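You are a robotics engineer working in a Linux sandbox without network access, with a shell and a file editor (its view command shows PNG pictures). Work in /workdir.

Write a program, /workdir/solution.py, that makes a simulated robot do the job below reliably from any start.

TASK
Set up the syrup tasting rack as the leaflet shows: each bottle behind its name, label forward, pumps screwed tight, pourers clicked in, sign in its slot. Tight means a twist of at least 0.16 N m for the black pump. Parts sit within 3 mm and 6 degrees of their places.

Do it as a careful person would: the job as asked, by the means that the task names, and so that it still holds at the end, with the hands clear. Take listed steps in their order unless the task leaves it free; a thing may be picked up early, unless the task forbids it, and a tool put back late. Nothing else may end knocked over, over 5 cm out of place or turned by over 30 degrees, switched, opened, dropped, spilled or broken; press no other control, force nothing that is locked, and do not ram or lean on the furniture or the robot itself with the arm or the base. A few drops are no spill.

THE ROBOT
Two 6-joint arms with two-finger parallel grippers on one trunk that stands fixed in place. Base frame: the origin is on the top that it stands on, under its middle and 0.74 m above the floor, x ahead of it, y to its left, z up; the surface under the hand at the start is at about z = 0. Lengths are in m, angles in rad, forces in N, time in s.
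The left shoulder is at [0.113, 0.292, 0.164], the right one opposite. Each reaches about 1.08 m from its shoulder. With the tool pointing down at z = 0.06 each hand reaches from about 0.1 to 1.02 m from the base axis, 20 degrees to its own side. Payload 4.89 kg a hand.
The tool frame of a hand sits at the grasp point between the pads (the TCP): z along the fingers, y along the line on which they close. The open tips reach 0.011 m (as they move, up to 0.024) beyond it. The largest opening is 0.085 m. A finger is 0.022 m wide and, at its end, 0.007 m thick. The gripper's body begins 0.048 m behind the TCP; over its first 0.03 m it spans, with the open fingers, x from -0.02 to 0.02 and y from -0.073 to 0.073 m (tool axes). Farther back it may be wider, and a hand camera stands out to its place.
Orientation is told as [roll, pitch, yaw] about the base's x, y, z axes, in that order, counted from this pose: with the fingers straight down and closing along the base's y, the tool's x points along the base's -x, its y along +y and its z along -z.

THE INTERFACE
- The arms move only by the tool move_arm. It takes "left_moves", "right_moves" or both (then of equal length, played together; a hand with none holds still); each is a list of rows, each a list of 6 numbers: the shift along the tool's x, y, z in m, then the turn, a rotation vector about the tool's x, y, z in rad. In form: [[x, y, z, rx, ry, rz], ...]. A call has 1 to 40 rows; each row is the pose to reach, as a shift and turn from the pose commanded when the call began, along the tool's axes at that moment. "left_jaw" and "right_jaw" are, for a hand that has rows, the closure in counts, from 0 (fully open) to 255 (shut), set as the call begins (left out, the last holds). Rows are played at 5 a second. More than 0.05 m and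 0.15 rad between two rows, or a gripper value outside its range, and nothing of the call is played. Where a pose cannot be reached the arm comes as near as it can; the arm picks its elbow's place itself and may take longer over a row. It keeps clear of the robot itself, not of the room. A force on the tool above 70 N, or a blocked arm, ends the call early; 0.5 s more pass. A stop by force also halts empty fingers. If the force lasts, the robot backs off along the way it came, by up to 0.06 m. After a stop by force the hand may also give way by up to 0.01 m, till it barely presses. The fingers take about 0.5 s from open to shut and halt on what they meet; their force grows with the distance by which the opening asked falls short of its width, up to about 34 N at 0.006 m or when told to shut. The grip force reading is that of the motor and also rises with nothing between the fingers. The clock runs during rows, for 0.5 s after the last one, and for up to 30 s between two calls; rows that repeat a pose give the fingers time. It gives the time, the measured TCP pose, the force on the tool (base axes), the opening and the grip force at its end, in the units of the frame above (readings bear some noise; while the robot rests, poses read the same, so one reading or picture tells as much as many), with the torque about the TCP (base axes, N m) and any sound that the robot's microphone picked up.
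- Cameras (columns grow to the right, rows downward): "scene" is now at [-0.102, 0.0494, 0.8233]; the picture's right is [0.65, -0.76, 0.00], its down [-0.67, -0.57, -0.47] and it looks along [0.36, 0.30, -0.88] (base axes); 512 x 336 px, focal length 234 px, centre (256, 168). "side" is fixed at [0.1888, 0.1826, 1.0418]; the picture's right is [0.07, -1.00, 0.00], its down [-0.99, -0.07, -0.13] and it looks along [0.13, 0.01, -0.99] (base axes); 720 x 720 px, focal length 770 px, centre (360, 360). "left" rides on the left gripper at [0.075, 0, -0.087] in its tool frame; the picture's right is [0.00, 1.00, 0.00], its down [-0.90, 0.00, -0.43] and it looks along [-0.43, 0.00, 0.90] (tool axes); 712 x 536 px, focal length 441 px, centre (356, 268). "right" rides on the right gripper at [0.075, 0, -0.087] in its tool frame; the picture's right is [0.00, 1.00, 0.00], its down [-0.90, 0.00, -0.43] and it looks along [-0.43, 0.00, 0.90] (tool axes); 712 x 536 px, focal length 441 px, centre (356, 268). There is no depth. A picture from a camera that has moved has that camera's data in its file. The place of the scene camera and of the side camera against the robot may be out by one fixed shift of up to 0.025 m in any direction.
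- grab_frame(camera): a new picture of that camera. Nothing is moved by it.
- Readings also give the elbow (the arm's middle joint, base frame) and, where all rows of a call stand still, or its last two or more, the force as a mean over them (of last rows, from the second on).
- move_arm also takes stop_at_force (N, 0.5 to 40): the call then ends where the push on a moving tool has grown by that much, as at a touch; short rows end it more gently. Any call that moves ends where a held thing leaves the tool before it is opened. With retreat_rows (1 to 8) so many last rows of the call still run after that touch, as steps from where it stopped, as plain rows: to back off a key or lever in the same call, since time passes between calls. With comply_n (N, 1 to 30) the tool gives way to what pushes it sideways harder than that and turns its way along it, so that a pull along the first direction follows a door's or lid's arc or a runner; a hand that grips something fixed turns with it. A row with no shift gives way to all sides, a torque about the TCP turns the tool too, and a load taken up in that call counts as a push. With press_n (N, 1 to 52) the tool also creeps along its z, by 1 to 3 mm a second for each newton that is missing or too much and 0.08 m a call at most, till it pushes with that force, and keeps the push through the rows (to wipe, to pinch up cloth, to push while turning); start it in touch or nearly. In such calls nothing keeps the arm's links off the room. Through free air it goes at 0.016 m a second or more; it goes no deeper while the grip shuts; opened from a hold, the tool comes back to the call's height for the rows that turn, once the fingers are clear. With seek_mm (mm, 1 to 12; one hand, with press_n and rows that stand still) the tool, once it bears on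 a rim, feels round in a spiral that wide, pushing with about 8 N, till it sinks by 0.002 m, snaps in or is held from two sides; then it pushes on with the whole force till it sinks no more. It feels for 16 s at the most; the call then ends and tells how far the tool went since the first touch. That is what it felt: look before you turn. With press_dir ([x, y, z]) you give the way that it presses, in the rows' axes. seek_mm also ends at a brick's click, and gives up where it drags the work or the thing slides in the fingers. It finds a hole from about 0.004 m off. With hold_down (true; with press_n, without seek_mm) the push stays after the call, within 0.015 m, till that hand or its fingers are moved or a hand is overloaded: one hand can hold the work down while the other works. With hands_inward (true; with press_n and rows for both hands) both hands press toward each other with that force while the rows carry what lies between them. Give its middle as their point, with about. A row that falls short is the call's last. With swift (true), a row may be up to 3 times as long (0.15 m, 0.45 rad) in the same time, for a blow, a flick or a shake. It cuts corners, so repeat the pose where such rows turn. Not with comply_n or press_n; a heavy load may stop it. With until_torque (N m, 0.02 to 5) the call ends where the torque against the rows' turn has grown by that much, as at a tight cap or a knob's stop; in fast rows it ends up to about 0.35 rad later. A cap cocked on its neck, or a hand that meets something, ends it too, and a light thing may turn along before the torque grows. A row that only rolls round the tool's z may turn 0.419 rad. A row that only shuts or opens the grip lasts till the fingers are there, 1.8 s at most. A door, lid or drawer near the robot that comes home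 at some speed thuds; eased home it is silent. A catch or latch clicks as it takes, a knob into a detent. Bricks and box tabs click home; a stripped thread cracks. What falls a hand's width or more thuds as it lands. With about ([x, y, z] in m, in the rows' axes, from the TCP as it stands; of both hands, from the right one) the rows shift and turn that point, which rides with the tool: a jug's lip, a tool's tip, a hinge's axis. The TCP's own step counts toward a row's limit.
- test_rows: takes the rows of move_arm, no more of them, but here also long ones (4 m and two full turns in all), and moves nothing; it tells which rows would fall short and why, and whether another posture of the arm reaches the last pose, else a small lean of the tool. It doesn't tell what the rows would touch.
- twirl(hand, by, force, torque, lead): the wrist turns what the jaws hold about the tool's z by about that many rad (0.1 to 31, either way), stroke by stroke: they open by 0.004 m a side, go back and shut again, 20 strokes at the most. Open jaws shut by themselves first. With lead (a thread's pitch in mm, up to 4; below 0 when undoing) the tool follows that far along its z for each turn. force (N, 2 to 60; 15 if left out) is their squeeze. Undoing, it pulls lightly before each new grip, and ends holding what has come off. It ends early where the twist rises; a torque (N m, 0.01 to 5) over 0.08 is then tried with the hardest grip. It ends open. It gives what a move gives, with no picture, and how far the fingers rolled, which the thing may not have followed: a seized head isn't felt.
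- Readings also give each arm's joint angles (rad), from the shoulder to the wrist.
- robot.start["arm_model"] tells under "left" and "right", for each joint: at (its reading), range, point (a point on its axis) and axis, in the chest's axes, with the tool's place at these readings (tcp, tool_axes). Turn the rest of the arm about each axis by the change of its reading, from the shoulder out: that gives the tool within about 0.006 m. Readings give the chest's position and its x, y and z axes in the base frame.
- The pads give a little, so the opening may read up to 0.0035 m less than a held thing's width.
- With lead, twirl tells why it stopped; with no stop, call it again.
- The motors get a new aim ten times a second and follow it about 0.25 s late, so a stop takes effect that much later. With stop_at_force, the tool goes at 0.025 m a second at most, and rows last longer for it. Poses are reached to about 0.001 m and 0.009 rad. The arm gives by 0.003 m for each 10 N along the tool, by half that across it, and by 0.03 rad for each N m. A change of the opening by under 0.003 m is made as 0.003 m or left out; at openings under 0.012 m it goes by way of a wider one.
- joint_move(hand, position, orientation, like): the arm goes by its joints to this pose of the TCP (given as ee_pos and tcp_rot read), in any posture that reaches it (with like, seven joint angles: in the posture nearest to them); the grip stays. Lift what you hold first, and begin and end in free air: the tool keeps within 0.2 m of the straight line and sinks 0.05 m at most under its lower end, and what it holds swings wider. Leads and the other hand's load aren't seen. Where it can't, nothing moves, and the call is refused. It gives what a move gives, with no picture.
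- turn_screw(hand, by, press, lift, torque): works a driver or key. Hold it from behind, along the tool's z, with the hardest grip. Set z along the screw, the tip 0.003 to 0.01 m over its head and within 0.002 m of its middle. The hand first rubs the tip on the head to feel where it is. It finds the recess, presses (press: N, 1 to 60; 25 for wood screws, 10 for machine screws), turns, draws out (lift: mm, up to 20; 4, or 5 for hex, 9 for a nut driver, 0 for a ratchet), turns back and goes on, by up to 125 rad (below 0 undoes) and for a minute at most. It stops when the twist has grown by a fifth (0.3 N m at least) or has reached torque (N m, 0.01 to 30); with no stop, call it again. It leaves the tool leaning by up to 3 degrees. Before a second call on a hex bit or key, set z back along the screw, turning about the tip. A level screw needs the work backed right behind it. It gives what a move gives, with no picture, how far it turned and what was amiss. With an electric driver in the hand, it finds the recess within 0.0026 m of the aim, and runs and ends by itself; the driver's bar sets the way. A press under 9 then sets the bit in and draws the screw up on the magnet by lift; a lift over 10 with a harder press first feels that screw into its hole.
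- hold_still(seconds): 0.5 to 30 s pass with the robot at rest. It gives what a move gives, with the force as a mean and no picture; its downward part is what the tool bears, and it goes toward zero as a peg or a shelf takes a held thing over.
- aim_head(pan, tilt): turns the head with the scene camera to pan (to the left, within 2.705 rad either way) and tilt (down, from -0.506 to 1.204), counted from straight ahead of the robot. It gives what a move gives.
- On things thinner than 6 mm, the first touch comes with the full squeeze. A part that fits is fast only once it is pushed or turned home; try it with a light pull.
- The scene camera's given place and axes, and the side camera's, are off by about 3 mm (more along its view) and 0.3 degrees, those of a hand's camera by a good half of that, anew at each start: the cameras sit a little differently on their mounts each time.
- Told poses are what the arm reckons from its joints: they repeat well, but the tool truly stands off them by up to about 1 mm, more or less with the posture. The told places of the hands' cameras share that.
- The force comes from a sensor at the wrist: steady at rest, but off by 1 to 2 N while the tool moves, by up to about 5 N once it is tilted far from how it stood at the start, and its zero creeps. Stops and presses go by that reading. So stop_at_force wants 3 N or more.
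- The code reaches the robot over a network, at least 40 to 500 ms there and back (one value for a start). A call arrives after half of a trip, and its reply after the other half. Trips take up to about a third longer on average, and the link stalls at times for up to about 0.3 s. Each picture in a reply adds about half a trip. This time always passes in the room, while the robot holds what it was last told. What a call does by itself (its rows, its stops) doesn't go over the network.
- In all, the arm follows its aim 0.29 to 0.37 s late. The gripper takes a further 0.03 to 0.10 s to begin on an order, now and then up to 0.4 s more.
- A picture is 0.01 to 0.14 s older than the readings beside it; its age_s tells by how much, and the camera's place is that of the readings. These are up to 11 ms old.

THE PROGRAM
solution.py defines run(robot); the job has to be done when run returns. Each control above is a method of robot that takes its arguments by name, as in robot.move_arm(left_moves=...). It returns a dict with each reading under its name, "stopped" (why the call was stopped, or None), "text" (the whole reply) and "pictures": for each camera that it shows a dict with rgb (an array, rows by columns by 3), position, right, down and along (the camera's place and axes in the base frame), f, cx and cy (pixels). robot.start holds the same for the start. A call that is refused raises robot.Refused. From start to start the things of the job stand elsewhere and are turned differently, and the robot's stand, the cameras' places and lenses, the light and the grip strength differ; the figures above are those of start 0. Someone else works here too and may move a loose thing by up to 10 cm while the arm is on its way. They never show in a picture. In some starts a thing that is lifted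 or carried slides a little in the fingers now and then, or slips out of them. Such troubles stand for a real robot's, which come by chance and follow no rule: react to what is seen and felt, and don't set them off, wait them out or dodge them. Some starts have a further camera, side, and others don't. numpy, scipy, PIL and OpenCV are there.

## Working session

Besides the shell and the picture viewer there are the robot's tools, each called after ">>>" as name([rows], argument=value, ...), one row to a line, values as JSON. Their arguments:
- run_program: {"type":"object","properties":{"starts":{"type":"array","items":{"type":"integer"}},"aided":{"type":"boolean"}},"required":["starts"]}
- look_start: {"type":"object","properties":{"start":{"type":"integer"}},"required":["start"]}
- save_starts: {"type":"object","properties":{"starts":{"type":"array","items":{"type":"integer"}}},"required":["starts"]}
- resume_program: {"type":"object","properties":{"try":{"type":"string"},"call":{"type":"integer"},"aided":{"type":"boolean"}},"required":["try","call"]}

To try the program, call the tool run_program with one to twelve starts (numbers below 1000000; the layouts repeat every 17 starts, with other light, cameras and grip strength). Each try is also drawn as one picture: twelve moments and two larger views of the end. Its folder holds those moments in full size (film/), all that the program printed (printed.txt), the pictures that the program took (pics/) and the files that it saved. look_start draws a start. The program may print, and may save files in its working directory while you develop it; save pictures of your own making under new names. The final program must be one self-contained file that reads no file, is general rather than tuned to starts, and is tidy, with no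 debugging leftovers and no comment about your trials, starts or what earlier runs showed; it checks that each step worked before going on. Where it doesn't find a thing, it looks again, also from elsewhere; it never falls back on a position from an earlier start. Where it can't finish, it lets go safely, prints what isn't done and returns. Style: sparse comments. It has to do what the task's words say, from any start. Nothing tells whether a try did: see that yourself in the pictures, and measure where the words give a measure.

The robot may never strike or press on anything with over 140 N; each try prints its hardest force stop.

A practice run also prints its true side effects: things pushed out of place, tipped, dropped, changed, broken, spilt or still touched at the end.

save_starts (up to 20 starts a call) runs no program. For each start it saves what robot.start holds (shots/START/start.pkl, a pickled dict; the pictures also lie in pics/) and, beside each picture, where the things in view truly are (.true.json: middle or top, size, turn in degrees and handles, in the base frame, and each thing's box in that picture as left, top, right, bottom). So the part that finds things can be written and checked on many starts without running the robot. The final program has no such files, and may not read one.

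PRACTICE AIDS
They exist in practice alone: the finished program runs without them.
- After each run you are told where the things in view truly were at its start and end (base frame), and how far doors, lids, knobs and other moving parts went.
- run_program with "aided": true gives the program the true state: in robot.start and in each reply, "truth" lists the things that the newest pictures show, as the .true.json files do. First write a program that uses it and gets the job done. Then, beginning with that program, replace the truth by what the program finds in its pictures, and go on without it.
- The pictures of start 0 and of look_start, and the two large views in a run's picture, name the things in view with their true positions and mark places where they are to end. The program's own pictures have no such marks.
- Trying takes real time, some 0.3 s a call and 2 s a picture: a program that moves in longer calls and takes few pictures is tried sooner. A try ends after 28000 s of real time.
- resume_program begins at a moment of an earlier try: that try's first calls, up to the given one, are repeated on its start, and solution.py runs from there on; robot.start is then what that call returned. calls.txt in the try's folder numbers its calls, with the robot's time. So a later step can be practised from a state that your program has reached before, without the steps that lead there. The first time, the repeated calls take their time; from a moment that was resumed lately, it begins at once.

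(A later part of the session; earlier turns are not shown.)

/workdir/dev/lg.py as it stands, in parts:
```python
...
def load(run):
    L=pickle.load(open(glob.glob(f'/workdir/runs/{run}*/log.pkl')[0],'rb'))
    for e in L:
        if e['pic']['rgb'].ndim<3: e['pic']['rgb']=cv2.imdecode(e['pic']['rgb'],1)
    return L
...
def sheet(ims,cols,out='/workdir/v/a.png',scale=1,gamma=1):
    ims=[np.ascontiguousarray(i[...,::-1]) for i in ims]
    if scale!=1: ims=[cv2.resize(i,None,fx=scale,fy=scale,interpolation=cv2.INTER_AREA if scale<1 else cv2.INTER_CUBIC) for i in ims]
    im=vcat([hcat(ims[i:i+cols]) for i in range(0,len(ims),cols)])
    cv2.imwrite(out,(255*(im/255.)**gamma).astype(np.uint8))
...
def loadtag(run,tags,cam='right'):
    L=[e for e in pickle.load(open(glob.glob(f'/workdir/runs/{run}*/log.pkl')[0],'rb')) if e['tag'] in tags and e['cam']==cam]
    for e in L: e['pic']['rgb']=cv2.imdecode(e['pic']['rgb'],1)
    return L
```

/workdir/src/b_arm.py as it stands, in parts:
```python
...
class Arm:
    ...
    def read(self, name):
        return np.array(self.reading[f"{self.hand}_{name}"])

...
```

```bash
cd /workdir && cat src/a_geom.py src/b_arm.py src/c_parts.py
```

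```text
"""Sets up the syrup tasting rack: bottles first, then pumps, pourers and the sign."""
from dataclasses import dataclass

import cv2
import numpy as np
from scipy.spatial.transform import Rotation

rad = np.radians
inv = np.linalg.inv
norm = np.linalg.norm


class Trouble(Exception):
    """A step could not be done."""


# ---------------------------------------------------------------- poses (4 x 4)

def pose(rotation=np.eye(3), position=(0, 0, 0)):
    result = np.eye(4)
    result[:3, :3] = rotation
    result[:3, 3] = position
    return result


def shift(x=0.0, y=0.0, z=0.0):
    return pose(position=(x, y, z))


def turn(x=0.0, y=0.0, z=0.0):
    return pose(Rotation.from_rotvec((x, y, z)).as_matrix())


def upright(x, y, z, yaw):
    return shift(x, y, z) @ turn(z=yaw)


def as_row(p):
    return np.r_[p[:3, 3], Rotation.from_matrix(p[:3, :3]).as_rotvec()]


def from_row(row):
    return shift(*row[:3]) @ turn(*row[3:])


def apply(p, points):
    return np.asarray(points) @ p[:3, :3].T + p[:3, 3]


def yaw_of(p):
    return np.arctan2(p[1, 0] - p[0, 1], p[0, 0] + p[1, 1])


def wrap(angle):
    return (angle + np.pi) % (2 * np.pi) - np.pi


def apart(a, b):
    return norm(a[:2, 3] - b[:2, 3])


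def at_height(p, z):
    return shift(z=z - p[2, 3]) @ p


DOWN = turn(y=np.pi)


# ---------------------------------------------------------------- arms

MIRROR = np.diag([1.0, -1, 1, 1])
FLANGE = pose(np.array([[-1.0, 0, 0], [0, 0, 1], [0, 1, 0]]))
BASE = np.array([0.06, -0.42, 0.164])
UPPER, FORE, OFFSET, WRIST, TOOL = 0.425, 0.392, 0.134, 0.1, 0.242
ROLL_LIMIT = 2.98
FULL_OPENING = 0.085
TRAVEL_Z = 0.285
LEFT_PARKED = (-2.6, 0.0, 1.4, 1.4, 1.571, -1.0)


def forward(q):
    """Tool pose of the right arm; the left arm is its mirror image."""
    return (shift(*BASE) @ turn(z=q[0]) @ shift(y=OFFSET) @ turn(y=q[1]) @ shift(z=UPPER)
            @ turn(y=q[2]) @ shift(z=FORE) @ turn(y=-q[3]) @ shift(x=WRIST) @ turn(x=-q[4])
            @ shift(y=TOOL) @ turn(y=q[5]) @ FLANGE)


def joints_for(p):
    """Joint angles of the right arm, elbow up, or None where the elbow would be about straight."""
    w = p[:3, 3] - TOOL * p[:3, 2] - BASE
    pan = np.arctan2(w[1], w[0]) - np.arcsin(OFFSET / max(np.hypot(w[0], w[1]), OFFSET))
    z, w = apply(turn(z=-pan), [p[:3, 2], w])
    tilt, pitch = np.arccos(np.clip(z[1], -1, 1)), np.arctan2(-z[0], -z[2])
    x, y = w[0] - WRIST * np.cos(pitch), w[2] + WRIST * np.sin(pitch)
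    c = (x * x + y * y - UPPER ** 2 - FORE ** 2) / (2 * UPPER * FORE)
    if abs(c) > np.cos(0.2):
        return None
    elbow = np.arccos(c)
    lift = np.arctan2(x, y) - np.arctan2(FORE * np.sin(elbow), UPPER + FORE * c)
    rest = inv(turn(z=pan) @ turn(y=pitch) @ turn(x=-tilt)) @ p @ FLANGE.T
    return np.array([wrap(pan), lift, elbow, lift + elbow - pitch, tilt, np.arctan2(rest[0, 2], rest[0, 0])])


def outward(p):
    way = p[:2, 3] - BASE[:2]
    return way / norm(way)


def eased(p, pivot=None):
    """The tool pose, leant about the pivot as far as it takes to be in reach."""
    out, centre = outward(p), shift(*(p if pivot is None else pivot)[:3, 3])
    for lean in np.arange(0, 0.9, 0.004):
        leant = centre @ turn(lean * out[1], -lean * out[0]) @ inv(centre) @ p
        if joints_for(leant) is not None:
            return leant
    raise Trouble("a place is out of reach")


def workable(p):
    q = joints_for(p)
    return q is not None and abs(q[5]) < ROLL_LIMIT


class Arm:
    """Moves one hand. Rows count from the commanded pose, which is tracked in `aim`."""

    def __init__(self, robot, hand, reading):
        self.robot, self.hand, self.reading = robot, hand, reading
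        self.aim = self.pose()

    def read(self, name):
        return np.array(self.reading[f"{self.hand}_{name}"])

    def pose(self):
        return pose(Rotation.from_euler("xyz", self.read("tcp_rot")).as_matrix(), self.read("ee_pos")) @ DOWN

    def joints(self):
        return np.delete(self.read("joint angles"), 2)

    def heard(self, sound):
        return any(sound in line for line in self.reading["text"].splitlines() if line.startswith("heard"))

    def play(self, poses, opening=None, **options):
        """Plays tool poses as rows; returns why the robot stopped, or None."""
        for i in range(0, len(poses), 22):
            part = poses[i:i + 22]
            order = {f"{self.hand}_moves": [as_row(inv(self.aim) @ p).tolist() for p in part]}
            if opening is not None:
                order[f"{self.hand}_jaw"] = int(round(255 * (1 - opening / FULL_OPENING)))
            self.reading = self.robot.move_arm(**order, **options)
            stopped = self.reading["stopped"]
            error = as_row(inv(part[-1]) @ self.pose())
            if stopped or "press_n" in options or norm(error[:3]) > 0.015:
                self.aim = self.pose()
            else:
                free = norm(self.read("contact_force")) < 6
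                self.aim = part[-1] @ from_row(error * (0.25 if free else 0))
            if stopped:
                return stopped
        return None

    def jaws(self, opening):
        self.play([self.aim] * 3, opening)
        return float(self.read("opening"))

    def follow(self, path, step=0.036, **options):
        """Plays path(t), t from 0 to 1, in as many rows as the limits ask."""
        count = 1
        while True:
            poses = [path(k / count) for k in range(1, count + 1)]
            steps = np.array([as_row(inv(a) @ b) for a, b in zip([path(0)] + poses, poses)])
            excess = max(norm(steps[:, :3], axis=1).max() / step, norm(steps[:, 3:], axis=1).max() / 0.12)
            if excess <= 1 or count > 150:
                return self.play(poses, **options)
            count = max(count + 1, int(count * min(excess, 3)))

    def line(self, goal, pivot=None, **options):
        """Straight to the goal, the wrist turning the way that its range allows."""
        start, now, then = self.aim, self.joints(), joints_for(eased(goal, pivot))
        yaws = [yaw_of(p @ DOWN) for p in (start, goal)]
        swing = wrap(yaws[1] - yaws[0])
        if abs(swing) > 0.1 or apart(start, goal) > 0.03:
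            swing += 2 * np.pi * round((then[0] - then[5] - now[0] + now[5] - swing) / (2 * np.pi))
        first, last = (pose((turn(z=-yaw) @ p)[:3, :3]) for yaw, p in zip(yaws, (start, goal)))
        tilt = as_row(inv(first) @ last)
        return self.follow(lambda t: eased(
            upright(*(start[:3, 3] + t * (goal[:3, 3] - start[:3, 3])), yaws[0] + t * swing)
            @ first @ from_row(tilt * t), pivot), **options)

    def rise(self, z=TRAVEL_Z, **options):
        return self.line(at_height(self.aim, z), **options) if self.aim[2, 3] < z - 0.003 else None

    def travel(self, goal, z=TRAVEL_Z, pivot=None, **options):
        """Up, across and down to the goal; returns why the robot stopped, or None."""
        stopped = self.rise(z) or self.line(at_height(goal, max(z, goal[2, 3])), **options)
        return stopped or (self.line(goal, pivot) if goal[2, 3] < z - 0.003 else None)


def park_left(robot, reading):
    left = Arm(robot, "left", reading)
    start = left.joints()
    if left.follow(lambda t: MIRROR @ forward(start + t * (LEFT_PARKED - start)) @ MIRROR):
        raise Trouble("the left arm cannot get out of the way")
    return left.reading


# ---------------------------------------------------------------- the parts
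# Each thing's frame has its front along -y. Columns (x, y, radius, top) stand for its bulk.

POCKETS = (-0.180, -0.108, -0.036, 0.036, 0.108)
SLOT = 0.183
FLAVOURS = ("rose", "mint", "mango", "blueberry", "caramel")


def row_of_columns(half, radius, top):
    return [(x, 0, radius, top) for x in np.linspace(-half, half, int(2 * half / radius) + 2)]


@dataclass(frozen=True)
class Kind:
    grip: float         # TCP above the origin
    facing: tuple       # tool yaws in the part's frame in degrees, best first
    opening: float
    width: float
    rest: float         # origin above the table where it is supplied
    seat: float         # origin above the table where it bears in the rack
    depth: float        # how far it goes in
    columns: list


BOTTLE = Kind(0.118, (90, 75, 105, 60, 120), 0.050, 0.024, 0.0, 0.010, 0.030,
              [(0, 0, 0.033, 0.088), (0, 0, 0.013, 0.112)])
PUMP = Kind(0.026, (-90, -110, -70, 90, 70, 110), 0.055, 0.034, 0.103, 0.1142, 0.088,
            [(0, 0, 0.017, 0.022), (0, 0, 0.011, 0.042), (0, -0.025, 0.006, 0.042), (0, -0.042, 0.006, 0.042)])
POURER = Kind(0.025, (-90, -110, -70, -130, -50, -150, -30, -170, -10, 170, 10), 0.044, 0.028, 0.025, 0.123, 0.018,
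              [(0, 0, 0.014, 0.016), (0, -0.008, 0.011, 0.058)])
SIGN = Kind(0.106, (0, 180), 0.030, 0.004, 0.006, 0.010, 0.030, row_of_columns(0.029, 0.004, 0.110))

RACK_COLUMNS = row_of_columns(0.18, 0.042, 0.040)
STAND_COLUMNS = row_of_columns(0.075, 0.024, 0.103)
ROBOT_COLUMNS = [(0, 0, 0.03, 1.0), (BASE[0], -BASE[1], 0.06, 0.23)]


@dataclass(eq=False)
class Part:
    name: str
    kind: Kind
    along: float                # its place along the rack
    pose: np.ndarray = None
    done: bool = False


def placed_columns(p, columns):
    columns = np.array(columns, float)
    return np.c_[apply(p, columns[:, [0, 1, 3]]), columns[:, 2]]


def hand_points(opening):
    """Points on the outside of the fingers, the gripper and its camera, in the tool frame."""
    finger = opening / 2 + 0.012
    slices = [(0.011, finger - 0.004, 0.022), (0.011, finger, 0.0), (0.015, finger + 0.008, -0.022),
              (0.02, finger / 2 + 0.04, -0.036), (0.02, 0.073, -0.048)]
    points = [(i * x, j * y, z) for x, y, z in slices for i in (-1, 0, 1) for j in (-1, 1)]
    points += [(i * 0.02, y, -0.048) for i in (-1, 1) for y in np.linspace(-0.06, 0.06, 9)]
    points += [(0.042 * np.cos(a), 0.042 * np.sin(a), -0.074) for a in np.arange(16) * np.pi / 8]
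    points += [(x, y, -0.072) for x in (0.055, 0.075, 0.097) for y in (-0.024, -0.008, 0.008, 0.024)]
    return np.array(points)


def clearance(tool, opening, columns):
    points = apply(tool, hand_points(opening))[:, None]
    beside = norm(points[..., :2] - columns[:, :2], axis=2) - columns[:, 3]
    return np.maximum(beside, points[..., 2] - columns[:, 2]).min()
```

```bash
cd /workdir && cat dev/aid2.py dev/lg.py
```

```text
import pickle
def truth_pose(t):
    n=t['name'];c=t['centre'];P=upright(*c,rad(t['yaw']))
    if 'bottle' in n: return P@shift(z=-0.056)
    if n=='black pump': return P@shift(0,0.014,0.0195)
    if n=='steel pourer': return P@shift(0,0.0015,-0.020)
    if n=='tasting sign': return P@shift(z=-0.055)
    if n=='pump stand': return at_height(P,0)@turn(z=np.pi/2)
    return at_height(P,0)
class Job:
    def __init__(s, robot):
        s.robot=robot;s.log=[]; s.T=robot.start['truth'];s.rng=np.random.default_rng()
        s.arm=Arm(robot,'right',park_left(robot,robot.aim_head(pan=-0.6,tilt=1.0)))
        s.parts=[Part(n,BOTTLE,x) for n,x in zip(FLAVOURS,POCKETS)]+[Part('black pump',PUMP,x) for x in POCKETS[::2]]+[Part('steel pourer',POURER,x) for x in POCKETS[1::2]]+[Part('tasting sign',SIGN,SLOT)]
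    def snap(s,tag,part=None):
        arm=s.arm
        g=s.robot.grab_frame(camera=arm.hand);s.T=g['truth'];pic=dict(g['pictures'][arm.hand])
        pic['rgb']=cv2.imencode('.png',pic['rgb'])[1]
        s.log.append(dict(tag=tag,cam=arm.hand,pic=pic,tool=arm.pose(),opening=float(arm.read('opening')),truth=s.T,part=part and part.name,along=part and part.along,time=arm.reading['time']))
        for t in s.T:
            if t['name']=='tasting rack':
                P=truth_pose(t)
                if hasattr(s,'rack') and apart(P,s.rack)>0.003: s.note('RACK MOVED',tag,s.rack[:2,3],P[:2,3])
                s.rack=P
            if t['name']=='pump stand': s.stand=truth_pose(t)
    def near(s,part,where):
        c=[(truth_pose(t),t) for t in s.T if part.name in t['name']]
        if not c: return None,None
        return min(c,key=lambda a:norm(a[0][:3,3]-where[:3,3]))
    def note(s,*a): print('%5.1f'%s.arm.reading['time'],*a)
    def view(s,cam,az,off):
        R=turn(z=rad(az))@turn(y=0.444-off)@DOWN
        st=s.arm.travel(shift(*cam)@R@shift(-0.075,0,0.087))
        if st: s.note('view',st)
        s.snap('survey')
    def survey(s):
        seen={}
        for v in [((0.20,0.20,0.45),-45,0.2),((0.24,0.03,0.45),45,0.2),((0.42,0.26,0.45),70,0.2),((0.36,0.10,0.45),135,0.2),((0.36,0.24,0.43),205,0.3)]:
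            s.view(*v)
            for t in s.T: seen[(t['name'],tuple(t['centre']))]=t
        left=list(seen.values())
        for p in s.parts:
            t=[t for t in left if p.name in t['name']][0];left.remove(t);p.pose=truth_pose(t)
    def seat(s,part): return s.rack@shift(part.along,0,part.kind.seat)
    def columns(s,part):
        return np.vstack([placed_columns(p.pose,p.kind.columns) for p in s.parts if p is not part]+[placed_columns(s.rack,RACK_COLUMNS),placed_columns(s.stand,STAND_COLUMNS),placed_columns(np.eye(4),ROBOT_COLUMNS)])
    def plan(s,part,goal):
        k=part.kind;cols=s.columns(part);best=None
        for rank,a in enumerate(k.facing):
            grip=upright(0,0,k.grip,rad(a))@DOWN
            if workable(part.pose@grip) and workable(goal@grip) and (k is not BOTTLE or joints_for(shift(z=0.02)@part.pose@grip) is not None):
                far=cols[norm(cols[:,:2]-goal[:2,3],axis=1)>0.005]
                c=min(clearance(part.pose@grip,k.opening,cols),clearance(goal@grip,k.opening,far))
                sc=min(c,0.008)-0.0005*rank
                if best is None or sc>best[0]: best=(sc,grip,a,c)
        if best and (best[2]!=k.facing[0] or best[3]<0.006): s.note('plan',part.name,best[2],round(best[3]*1000,1))
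    def leant(s,part):
        out=outward(part.pose);g=shift(*part.pose[:3,3])@upright(0,0,0.106,np.arctan2(-out[1],-out[0])+0.17)
        for lean in np.arange(0.15,0.8,0.05):
            tool=g@turn(y=lean)@shift(z=0.012)@DOWN
            if joints_for(shift(z=0.12)@tool) is not None: break
        s.note('leant',part.name,round(lean,2),norm(part.pose[:2,3]-BASE[:2]).round(3),joints_for(tool).round(2))
        return inv(part.pose)@tool
    def held(s,part,grip,tag):
        arm=s.arm;s.snap(tag,part)
        P,t=s.near(part,arm.pose()@inv(grip))
        if P is None: s.note('held: not in view',part.name);return grip
        E=arm.pose()@inv(grip);d=P[:3,3]-(E@shift(z={BOTTLE.grip:0.056,SIGN.grip:0.055}.get(part.kind.grip,0)))[:3,3]+(0,0,{BOTTLE.grip:0.056,SIGN.grip:0.055}.get(part.kind.grip,0))
        d=arm.pose()[:3,:3].T@d;dy=wrap(yaw_of(P)-yaw_of(E));et=np.degrees(np.arccos(min(E[2,2],1)))
        if norm(d)>0.0025 or abs(dy)>0.03 or abs(t['tilt']-et)>1.3: s.note('   held',part.name,tag,(d*1000).round(1),'yaw',np.degrees(dy).round(1),'tilt',t['tilt'],et.round(1))
        if tag=='gripped': return inv(P)@arm.pose()
        if part.kind is BOTTLE and tag=='over' and et<1 and t['tilt']<1: return inv(P)@arm.pose()
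        return turn(z=-dy)@grip if part.kind is BOTTLE and tag=='over' else grip
    def take(s,part,goal):
        k=part.kind;arm=s.arm
        for attempt in range(5):
            grip=s.plan(part,goal);direct=grip is not None
            if not direct:
                if k is not BOTTLE: raise Trouble('no grip for '+part.name)
                grip=s.leant(part)
            st=arm.travel(at_height(part.pose@grip,0.20),z=0.24,opening=k.opening)
            if st: s.note('travel',st)
            s.snap('hover' if direct else 'hover leant',part)
            P,t=s.near(part,part.pose);old,part.pose=part.pose,P
            if t['tilt']>5: raise Trouble(f'{part.name} tilted {t}')
            if apart(old,P)>0.004 or abs(wrap(yaw_of(old)-yaw_of(P)))>0.1: s.note('MOVED at hover',part.name,old[:3,3].round(3),P[:3,3].round(3),np.degrees(wrap(yaw_of(P)-yaw_of(old))).round());continue
            tool=P@grip
            st=arm.line(tool,step=0.01,stop_at_force=5)
            s.snap('around',part)
            P,t=s.near(part,part.pose);old,part.pose=part.pose,P
            if st or apart(old,P)>0.004: s.note('MOVED at grip',part.name,st and st[:40],arm.pose()[:3,3].round(3),old[:3,3].round(3),P[:3,3].round(3));arm.rise(0.2);continue
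            o=arm.jaws(0.0)
            if abs(o-k.width)>0.004: s.note('bad grip',part.name,o);arm.jaws(k.opening);arm.rise(0.2);continue
            grip=s.held(part,grip,'gripped')
            st=arm.line(shift(z=k.depth+0.01)@arm.aim,step=0.012) or arm.rise()
            if st: s.lost(part,'lift',st);continue
            s.held(part,grip,'lifted')
            return grip,direct
        raise Trouble('could not take '+part.name)
    def lost(s,part,when,st):
        arm=s.arm;s.note('LOST',when,part.name,st[:110],arm.pose()[:3,3].round(3),arm.read('opening'),[l for l in arm.reading['text'].splitlines() if l.startswith('heard')])
        arm.reading=s.robot.hold_still(seconds=1);arm.jaws(part.kind.opening);arm.rise();s.snap('lost',part);P,t=s.near(part,arm.pose());s.note(t and {k:t[k] for k in('centre','yaw','tilt')})
        if P is not None: part.pose=P
    def lower(s,part,grip,goal):
        k=part.kind;arm=s.arm;pivot=shift(z=k.depth-(0.08 if k is PUMP else 0))@goal
        pivot=at_height(goal,0.122 if k in(PUMP,POURER) else 0.04)
        for dx,dy in ((0,0),(1.3,0),(-1.3,0),(2.6,0),(-2.6,0),(0,2),(0,-2)):
            g=goal@shift(dx/1000,dy/1000)
            arm.line(shift(z=k.depth+0.006)@g@grip,pivot)
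            st=arm.line(shift(z=-0.006)@g@grip,pivot,step=0.006,stop_at_force=5)
            dz=(arm.pose()@inv(grip))[2,3]-goal[2,3]
            if abs(dz)>0.0025 or not st: s.note('seat',part.name,dx,dy,'dz',round(dz*1000,1),st and st[:40],arm.read('contact_force'),arm.read('torque'))
            if st and 'force' not in st: return st
            if dz<0.006: return None
            arm.line(shift(z=0.005)@arm.aim,pivot)
        raise Trouble('not seated')
    def put(s,part,grip):
        k=part.kind;arm=s.arm
        wrong=turn(z=s.rng.choice([0,0,1])*s.rng.uniform(-0.25,0.25)) if k in(PUMP,POURER) else np.eye(4)
        st=arm.travel(shift(z=k.depth+0.015)@s.seat(part)@wrong@grip,pivot=at_height(s.seat(part),0.122 if k in(PUMP,POURER) else 0.04))
        if st: s.lost(part,'carry',st);return False
        grip=s.held(part,grip,'over')
        st=s.lower(part,grip,s.seat(part)@wrong)
        if st: s.lost(part,'lower',st);return False
        if k in(PUMP,POURER):
            for i in range(3):
                arm.jaws(k.opening);grip=upright(0,0,k.grip,-np.pi/2)@DOWN
                arm.rise(0.2);arm.line(at_height(s.seat(part)@grip,0.2));s.snap('loose',part)
                P,t=s.near(part,s.seat(part));err=wrap(yaw_of(P)-yaw_of(s.rack));d=as_row(inv(s.seat(part))@P)
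                if t['tilt']>1 or abs(d[2])>0.0015 or i: s.note('loose',part.name,(d[:3]*1000).round(1),np.degrees(err).round(),t['tilt'])
                st=arm.line(s.seat(part)@turn(z=err)@grip,step=0.01,stop_at_force=5)
                if st: s.note('regrip stop',st[:40])
                arm.jaws(0);s.snap('regripped',part)
                if abs(err)<0.04: break
                arm.line(shift(z=0.006)@arm.aim);F=arm.read('contact_force')[2]
                arm.line(shift(z=0.006)@s.seat(part)@grip)
                arm.line(shift(z=-0.006)@s.seat(part)@grip,step=0.004,stop_at_force=4);s.note('turned',part.name,np.degrees(err).round(),'F',F)
        if k is PUMP: s.screw(part)
        if k is POURER:
            for i in range(9):
                arm.line(shift(z=-0.002)@arm.aim)
                if arm.heard('snap'): break
            else: s.note('no snap',arm.read('contact_force'))
            arm.line(shift(z=0.002*i)@arm.aim)
        arm.jaws(k.opening)
        arm.rise(0.2);s.snap('placed',part)
        P,t=s.near(part,s.seat(part));part.pose=P;d=as_row(inv(s.seat(part))@P)
        if norm(d[:2])>0.002 or abs(d[5])>0.04 or (k is PUMP and d[2]>-0.008): s.note('placed',part.name,(d[:3]*1000).round(1),np.degrees(d[5]).round(1),t['tilt'])
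        return True
    def screw(s,part):
        arm=s.arm;roll=arm.joints()[5]
        end=np.clip(roll,-2.95+np.pi/2,2.95-np.pi/2)+np.pi/2
        left=6*np.pi;seat=s.seat(part)
        while True:
            roll=arm.joints()[5]
            by=min(end-roll,left+0.3);a=arm.aim;n=int(by/(0.2 if by>left-0.5 else 0.4))+1
            st=arm.play([a@turn(z=by*i/n) for i in range(1,n+1)],press_n=4,until_torque=0.12)
            left-=arm.joints()[5]-roll
            if st or left<0.3: break
            F=arm.read('contact_force')
            if norm(F[:2])>6: s.note('side force',F)
            a=upright(seat[0,3],seat[1,3],seat[2,3]+0.026-0.003*(6*np.pi-left)/2/np.pi,yaw_of(arm.aim@DOWN))@DOWN
            up=shift(z=0.042)@a
            st=arm.play([arm.aim]*3+[eased(shift(z=0.021)@a),eased(up)],opening=0.055) or arm.line(up@turn(z=-np.pi)) or arm.line(a@turn(z=-np.pi),step=0.01,stop_at_force=6)
            if st: s.note('regrip',st)
            arm.jaws(0)
        T=[]
        for i in range(14):
            arm.line(arm.aim@turn(z=0.035));T.append(float(arm.read('torque')[2]))
            if abs(T[-1])>0.4: break
        arm.line(arm.aim@turn(z=-0.05))
        if not 5<np.degrees(left)<20 or abs(T[-1])<0.4: s.note('screwed left',np.degrees(left).round(),st and st[:30],T)
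    def work(s):
        s.survey();arm=s.arm;spots=[]
        order=sorted(s.parts[:5],key=lambda p:norm(p.pose[:2,3]-BASE[:2]))+s.parts[5:]
        for part in order:
            for attempt in range(4):
                grip,direct=s.take(part,s.seat(part))
                if not direct:
                    spot=shift(*(spots[0][:3,3]-part.pose[:3,3]))@part.pose
                    st=arm.travel(shift(z=0.02)@spot@grip)
                    if st: s.lost(part,'relay',st);continue
                    arm.line(shift(z=-0.008)@spot@grip,step=0.006,stop_at_force=5);arm.jaws(0.05);arm.rise(0.2);s.snap('relayed',part);part.pose,t=s.near(part,spot)
                    if t['tilt']>1 or apart(part.pose,spot)>0.003: s.note('relayed',t)
                    continue
                first=part.pose
                if s.put(part,grip): spots.append(first);break
        for x in(-0.11,0.09):
            st=arm.travel(s.rack@upright(x,-0.03,0.27,np.pi/2)@DOWN);s.snap('final')
def run(robot):
    job=Job(robot)
    try: job.work()
    except Trouble as e: job.note('TROUBLE',e)
    finally: pickle.dump(job.log,open('log.pkl','wb'))
import cv2,pickle,numpy as np,glob,os,sys
def load(run):
    L=pickle.load(open(glob.glob(f'/workdir/runs/{run}*/log.pkl')[0],'rb'))
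    for e in L:
        if e['pic']['rgb'].ndim<3: e['pic']['rgb']=cv2.imdecode(e['pic']['rgb'],1)
    return L
def hcat(ims):
    H=max(i.shape[0] for i in ims);return np.hstack([np.pad(i,((0,H-i.shape[0]),(0,4),(0,0))) for i in ims])
def vcat(ims):
    W=max(i.shape[1] for i in ims);return np.vstack([np.pad(i,((0,4),(0,W-i.shape[1]),(0,0))) for i in ims])
def sheet(ims,cols,out='/workdir/v/a.png',scale=1,gamma=1):
    ims=[np.ascontiguousarray(i[...,::-1]) for i in ims]
    if scale!=1: ims=[cv2.resize(i,None,fx=scale,fy=scale,interpolation=cv2.INTER_AREA if scale<1 else cv2.INTER_CUBIC) for i in ims]
    im=vcat([hcat(ims[i:i+cols]) for i in range(0,len(ims),cols)])
    cv2.imwrite(out,(255*(im/255.)**gamma).astype(np.uint8))
exec(open('/workdir/src/a_geom.py').read()+open('/workdir/src/b_arm.py').read()+open('/workdir/src/c_parts.py').read())
def truth_pose(t):
    n=t['name'];c=t['centre'];P=upright(*c,rad(t['yaw']))
    if 'bottle' in n: return P@shift(z=-0.056)
    if n=='black pump': return P@shift(0,0.014,0.0195)
    if n=='steel pourer': return P@shift(0,0.0015,-0.020)
    if n=='tasting sign': return P@shift(z=-0.055)
    if n=='pump stand': return at_height(P,0)@turn(z=np.pi/2)
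    return at_height(P,0)
def tp(e,name): return [truth_pose(t) for t in e['truth'] if name in t['name']]
def proj(p,X):
    d=np.asarray(X)-p['position'];z=d@p['along']
    return np.stack([p['cx']+p['f']*(d@p['right'])/z,p['cy']+p['f']*(d@p['down'])/z],-1)-0.5
RUNS=[os.path.basename(d) for d in sorted(glob.glob('/workdir/runs/01[3-6]_*'))]
def loadtag(run,tags,cam='right'):
    L=[e for e in pickle.load(open(glob.glob(f'/workdir/runs/{run}*/log.pkl')[0],'rb')) if e['tag'] in tags and e['cam']==cam]
    for e in L: e['pic']['rgb']=cv2.imdecode(e['pic']['rgb'],1)
    return L
```

```bash
cd /workdir && cat > /tmp/a.py <<'E'
exec(open('/workdir/dev/lg.py').read())
L=loadtag('016_start101',['survey'])
sheet([e['pic']['rgb'] for e in L],3)
for t in L[0]['truth']: print(t)
print({k:v for k,v in L[0]['pic'].items() if k!='rgb'})
E
python /tmp/a.py
```

```text
{'name': 'tasting rack', 'centre': [0.19, 0.221, 0.02], 'size': [0.444, 0.084, 0.04], 'yaw': -124.0, 'tilt': 0, 'foot_top_z': [0.0, 0.04]}
{'name': 'rose sample bottle', 'centre': [0.438, 0.268, 0.056], 'size': [0.05, 0.05, 0.112], 'yaw': -149.0, 'tilt': 0, 'foot_top_z': [0.0, 0.112]}
{'name': 'mint sample bottle', 'centre': [0.49, 0.142, 0.056], 'size': [0.05, 0.05, 0.112], 'yaw': -152.0, 'tilt': 0, 'foot_top_z': [0.0, 0.112]}
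{'name': 'mango sample bottle', 'centre': [0.379, 0.223, 0.056], 'size': [0.05, 0.05, 0.112], 'yaw': -46.0, 'tilt': 0, 'foot_top_z': [0.0, 0.112]}
{'name': 'blueberry sample bottle', 'centre': [0.492, 0.384, 0.056], 'size': [0.05, 0.05, 0.112], 'yaw': -109.0, 'tilt': 0, 'foot_top_z': [0.0, 0.112]}
{'name': 'caramel sample bottle', 'centre': [0.557, 0.208, 0.056], 'size': [0.05, 0.05, 0.112], 'yaw': -132.0, 'tilt': 0, 'foot_top_z': [0.0, 0.112]}
{'name': 'tasting sign', 'centre': [0.162, -0.016, 0.061], 'size': [0.064, 0.004, 0.11], 'yaw': -148.0, 'tilt': 0, 'foot_top_z': [0.006, 0.116]}
{'name': 'black pump', 'centre': [0.399, 0.017, 0.084], 'size': [0.034, 0.062, 0.121], 'yaw': 44.0, 'tilt': 0, 'foot_top_z': [0.023, 0.144]}
{'name': 'black pump', 'centre': [0.35, -0.03, 0.084], 'size': [0.034, 0.062, 0.121], 'yaw': 44.0, 'tilt': 0, 'foot_top_z': [0.023, 0.144]}
{'name': 'black pump', 'centre': [0.301, -0.078, 0.084], 'size': [0.034, 0.062, 0.121], 'yaw': 44.0, 'tilt': 0, 'foot_top_z': [0.023, 0.144]}
{'name': 'steel pourer', 'centre': [0.295, 0.141, 0.045], 'size': [0.028, 0.031, 0.076], 'yaw': -133.0, 'tilt': 0, 'foot_top_z': [0.007, 0.083]}
{'name': 'steel pourer', 'centre': [0.25, 0.093, 0.045], 'size': [0.028, 0.031, 0.076], 'yaw': -133.0, 'tilt': 0, 'foot_top_z': [0.007, 0.083]}
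{'name': 'pourer block', 'centre': [0.274, 0.116, 0.013], 'size': [0.12, 0.044, 0.025], 'yaw': -133.0, 'tilt': 0, 'foot_top_z': [0.0, 0.025]}
{'name': 'pump stand', 'centre': [0.34, -0.02, 0.052], 'size': [0.064, 0.2, 0.103], 'yaw': -46.0, 'tilt': 0, 'foot_top_z': [0.0, 0.103]}
{'name': 'sign rest', 'centre': [0.162, -0.016, 0.013], 'size': [0.08, 0.05, 0.026], 'yaw': -148.0, 'tilt': 0, 'foot_top_z': [0.0, 0.026]}
{'position': array([0.1997, 0.2001, 0.4505]), 'right': array([7.079e-01, 7.063e-01, 4.000e-04]), 'down': array([ 0.692 , -0.6936,  0.1997]), 'along': array([ 0.1414, -0.1412, -0.9798]), 'f': 440.9, 'cx': 356.0, 'cy': 268.0, 'age_s': 0.031}
```

View /workdir/v/a.png

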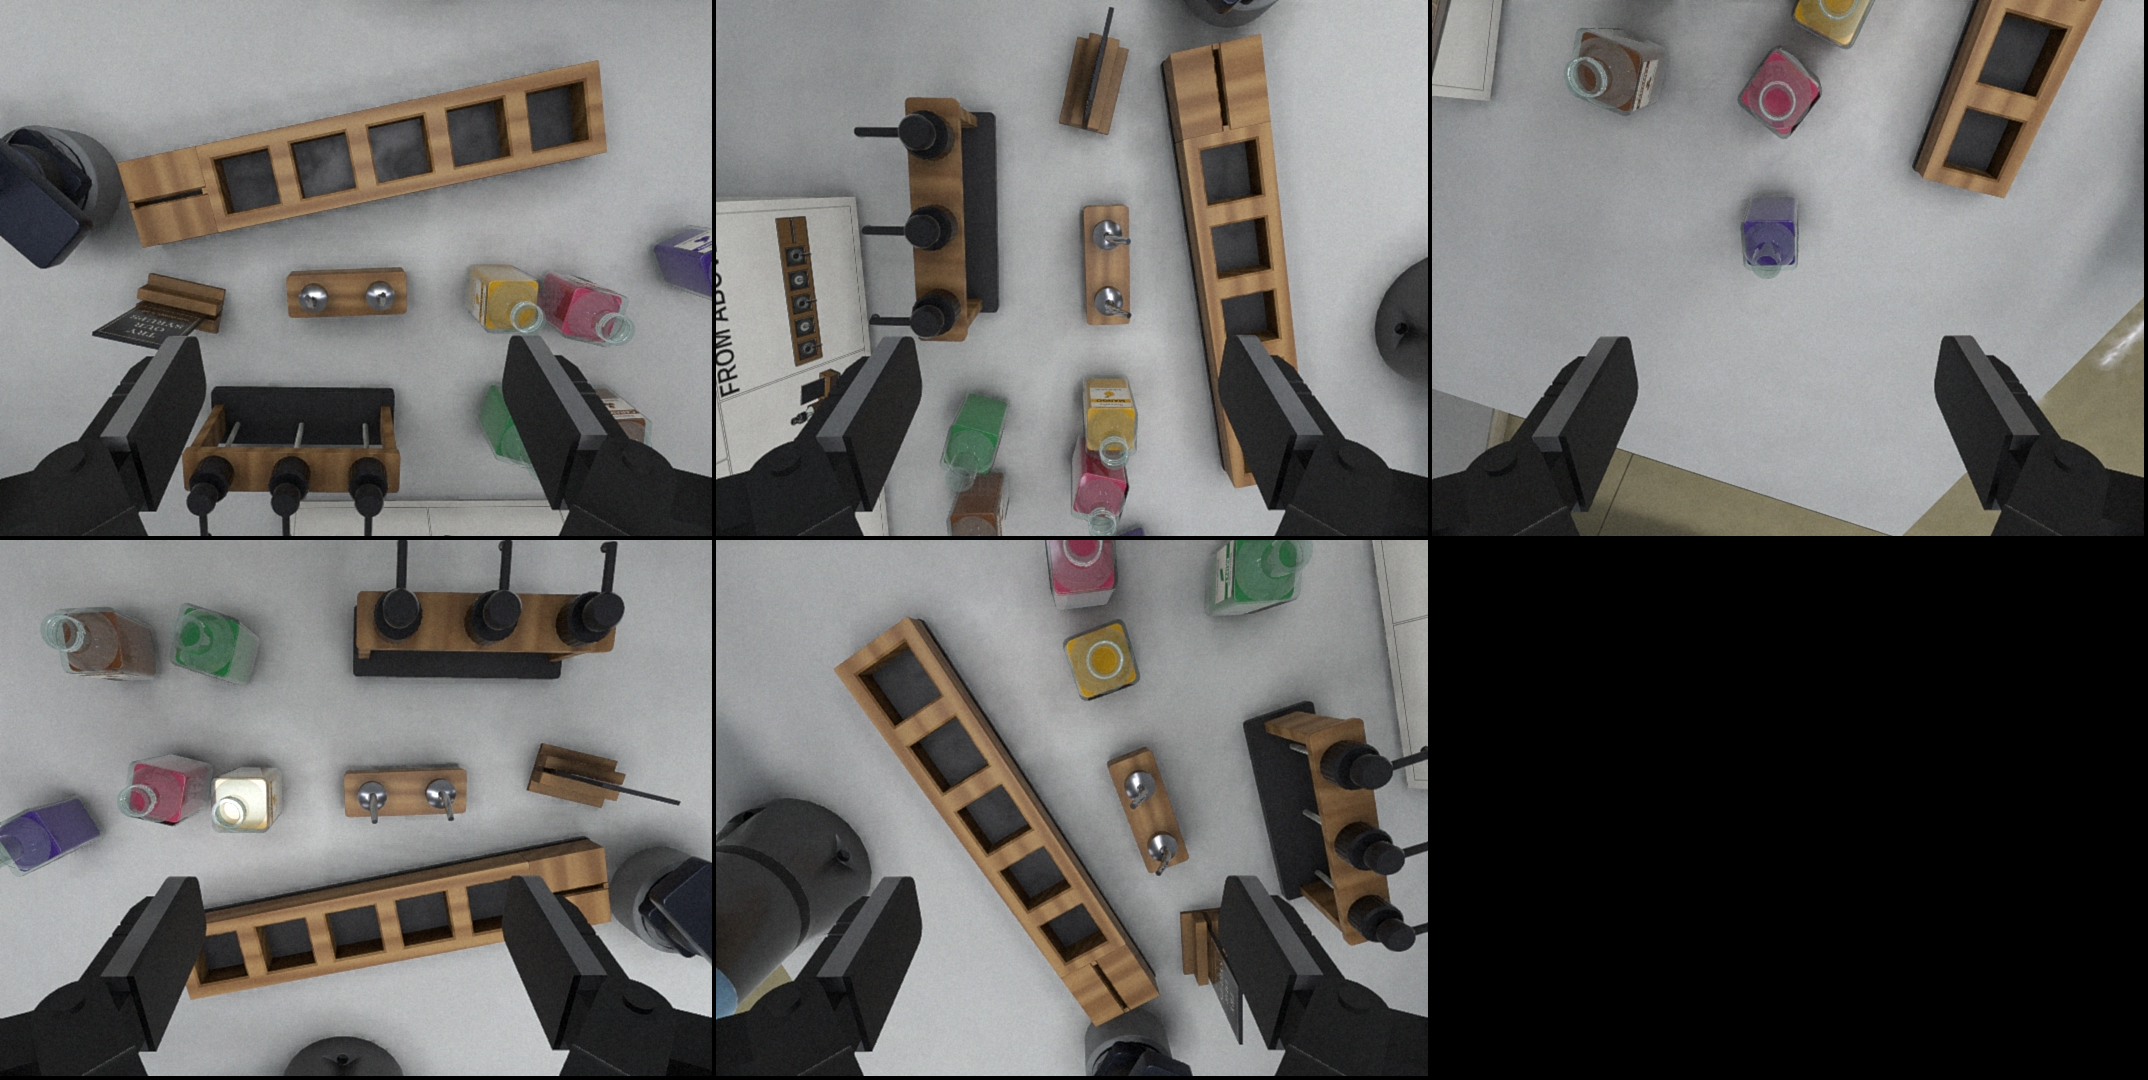

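```bash
cd /workdir && cat > /tmp/a.py <<'E'
exec(open('/workdir/dev/lg.py').read())
L=load('015_start62')
print([(i,e['tag'],e['part']) for i,e in enumerate(L)])
sel=[e for e in L if e['part']=='mint'][:6]
sheet([e['pic']['rgb'] for e in sel],3)
E
python /tmp/a.py
```

```text
[(0, 'survey', None), (1, 'survey', None), (2, 'survey', None), (3, 'survey', None), (4, 'survey', None), (5, 'hover', 'mango'), (6, 'around', 'mango'), (7, 'gripped', 'mango'), (8, 'lifted', 'mango'), (9, 'over', 'mango'), (10, 'placed', 'mango'), (11, 'hover', 'mint'), (12, 'around', 'mint'), (13, 'gripped', 'mint'), (14, 'lifted', 'mint'), (15, 'over', 'mint'), (16, 'placed', 'mint'), (17, 'hover', 'rose'), (18, 'around', 'rose'), (19, 'gripped', 'rose'), (20, 'lifted', 'rose'), (21, 'over', 'rose'), (22, 'placed', 'rose'), (23, 'hover', 'caramel'), (24, 'around', 'caramel'), (25, 'gripped', 'caramel'), (26, 'lifted', 'caramel'), (27, 'over', 'caramel'), (28, 'placed', 'caramel'), (29, 'hover leant', 'blueberry'), (30, 'around', 'blueberry'), (31, 'gripped', 'blueberry'), (32, 'lifted', 'blueberry'), (33, 'relayed', 'blueberry'), (34, 'hover', 'blueberry'), (35, 'around', 'blueberry'), (36, 'gripped', 'blueberry'), (37, 'lifted', 'blueberry'), (38, 'over', 'blueberry'), (39, 'placed', 'blueberry'), (40, 'hover', 'black pump'), (41, 'around', 'black pump'), (42, 'gripped', 'black pump'), (43, 'lifted', 'black pump'), (44, 'over', 'black pump'), (45, 'loose', 'black pump'), (46, 'regripped', 'black pump'), (47, 'placed', 'black pump'), (48, 'hover', 'black pump'), (49, 'around', 'black pump'), (50, 'gripped', 'black pump'), (51, 'lifted', 'black pump'), (52, 'over', 'black pump'), (53, 'loose', 'black pump'), (54, 'regripped', 'black pump'), (55, 'placed', 'black pump'), (56, 'hover', 'black pump'),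 (57, 'around', 'black pump'), (58, 'gripped', 'black pump'), (59, 'lifted', 'black pump'), (60, 'over', 'black pump'), (61, 'loose', 'black pump'), (62, 'regripped', 'black pump'), (63, 'loose', 'black pump'), (64, 'regripped', 'black pump'), (65, 'placed', 'black pump'), (66, 'hover', 'steel pourer'), (67, 'around', 'steel pourer'), (68, 'gripped', 'steel pourer'), (69, 'lifted', 'steel pourer'), (70, 'over', 'steel pourer'), (71, 'loose', 'steel pourer'), (72, 'regripped', 'steel pourer'), (73, 'loose', 'steel pourer'), (74, 'regripped', 'steel pourer'), (75, 'placed', 'steel pourer'), (76, 'hover', 'steel pourer'), (77, 'around', 'steel pourer'), (78, 'gripped', 'steel pourer'), (79, 'lifted', 'steel pourer'), (80, 'over', 'steel pourer'), (81, 'loose', 'steel pourer'), (82, 'regripped', 'steel pourer'), (83, 'loose', 'steel pourer'), (84, 'regripped', 'steel pourer'), (85, 'placed', 'steel pourer'), (86, 'hover', 'tasting sign'), (87, 'around', 'tasting sign'), (88, 'gripped', 'tasting sign'), (89, 'lifted', 'tasting sign'), (90, 'over', 'tasting sign'), (91, 'placed', 'tasting sign'), (92, 'final', None), (93, 'final', None)]
```

View /workdir/v/a.png

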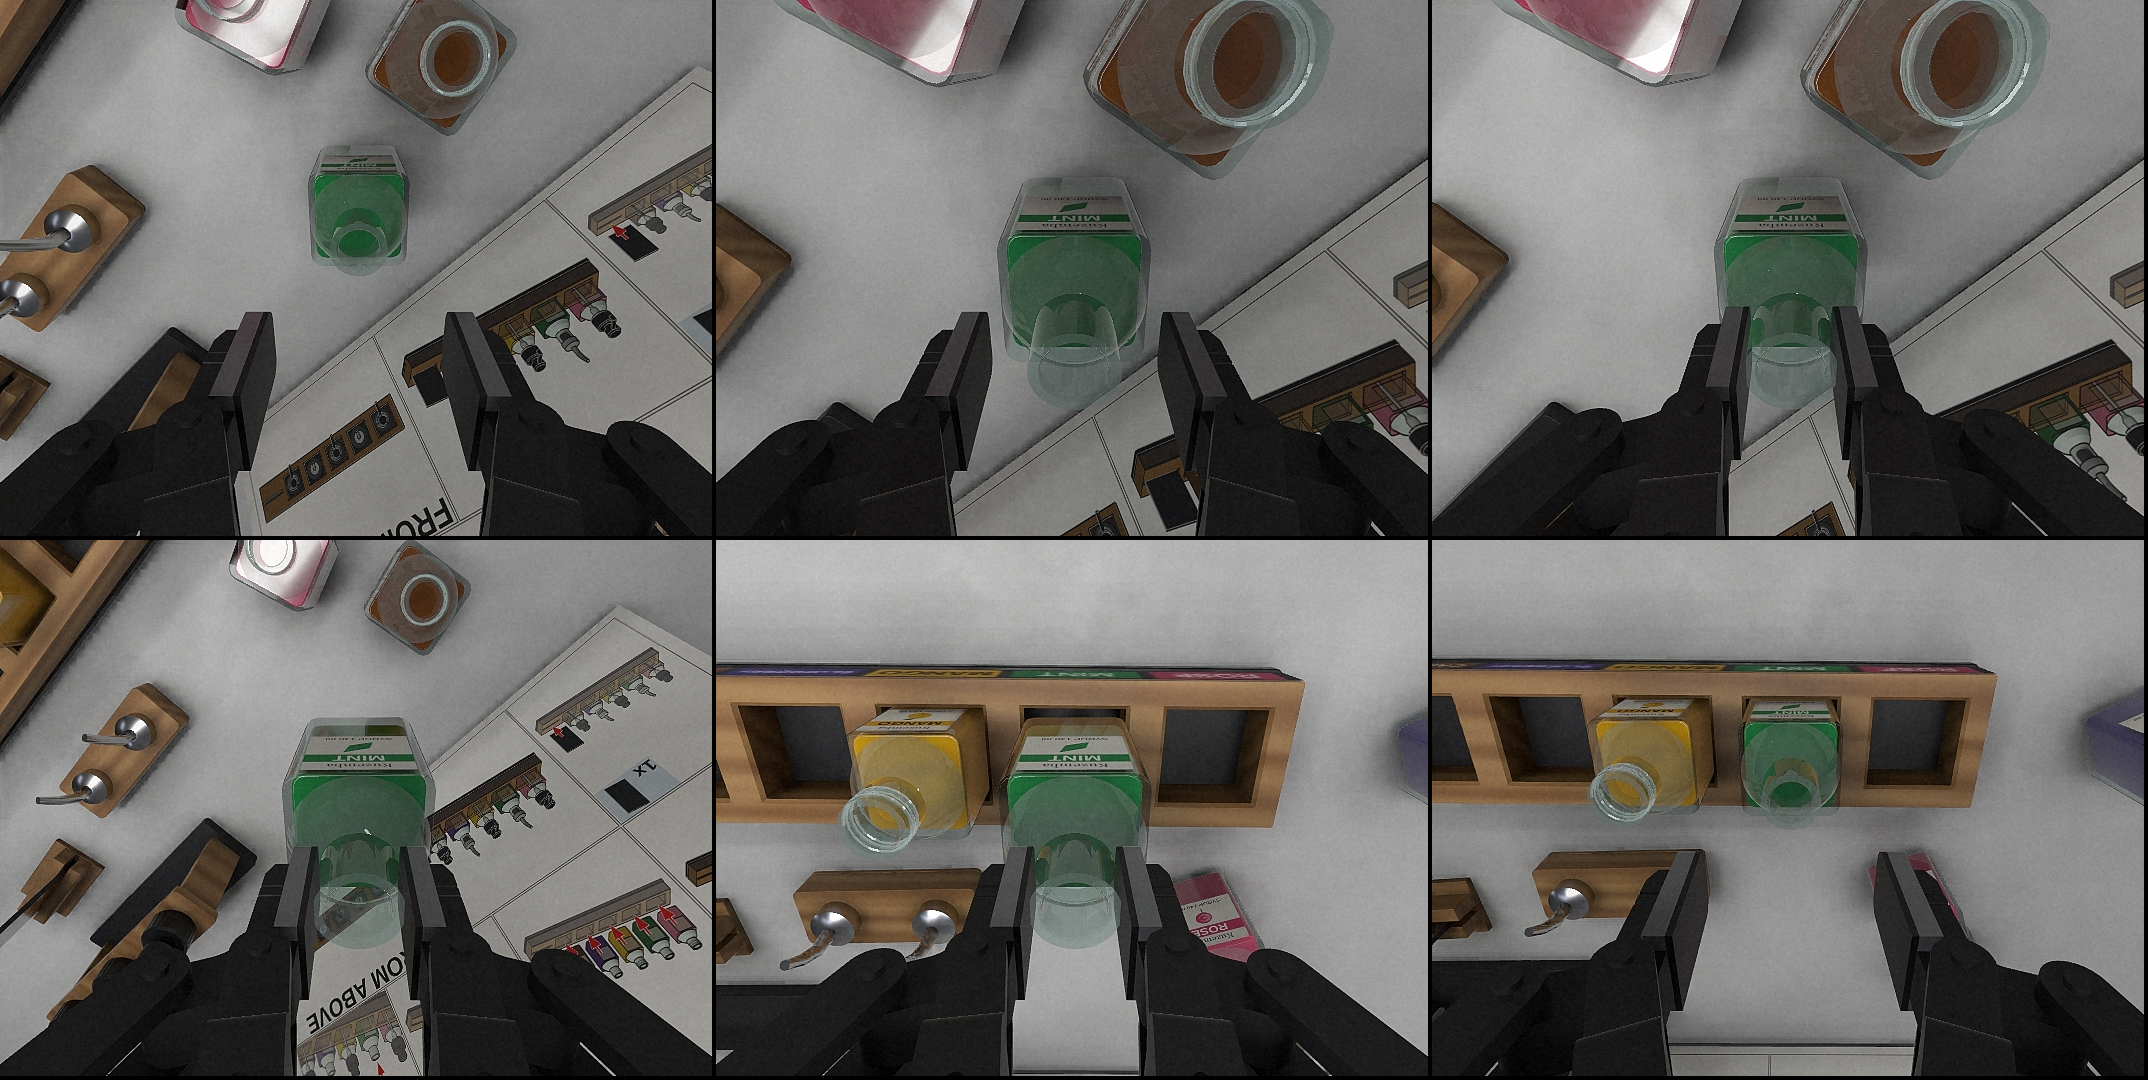

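```bash
cd /workdir && cat > /tmp/a.py <<'E'
exec(open('/workdir/dev/lg.py').read())
L=load('015_start62')
sheet([L[i]['pic']['rgb'] for i in (56,57,59,60,61,65,66,69,70)],3)
sheet([L[i]['pic']['rgb'] for i in (71,86,89,90,91,92)],3,out='/workdir/v/b.png')
E
python /tmp/a.py
```

```text
(no output)
```

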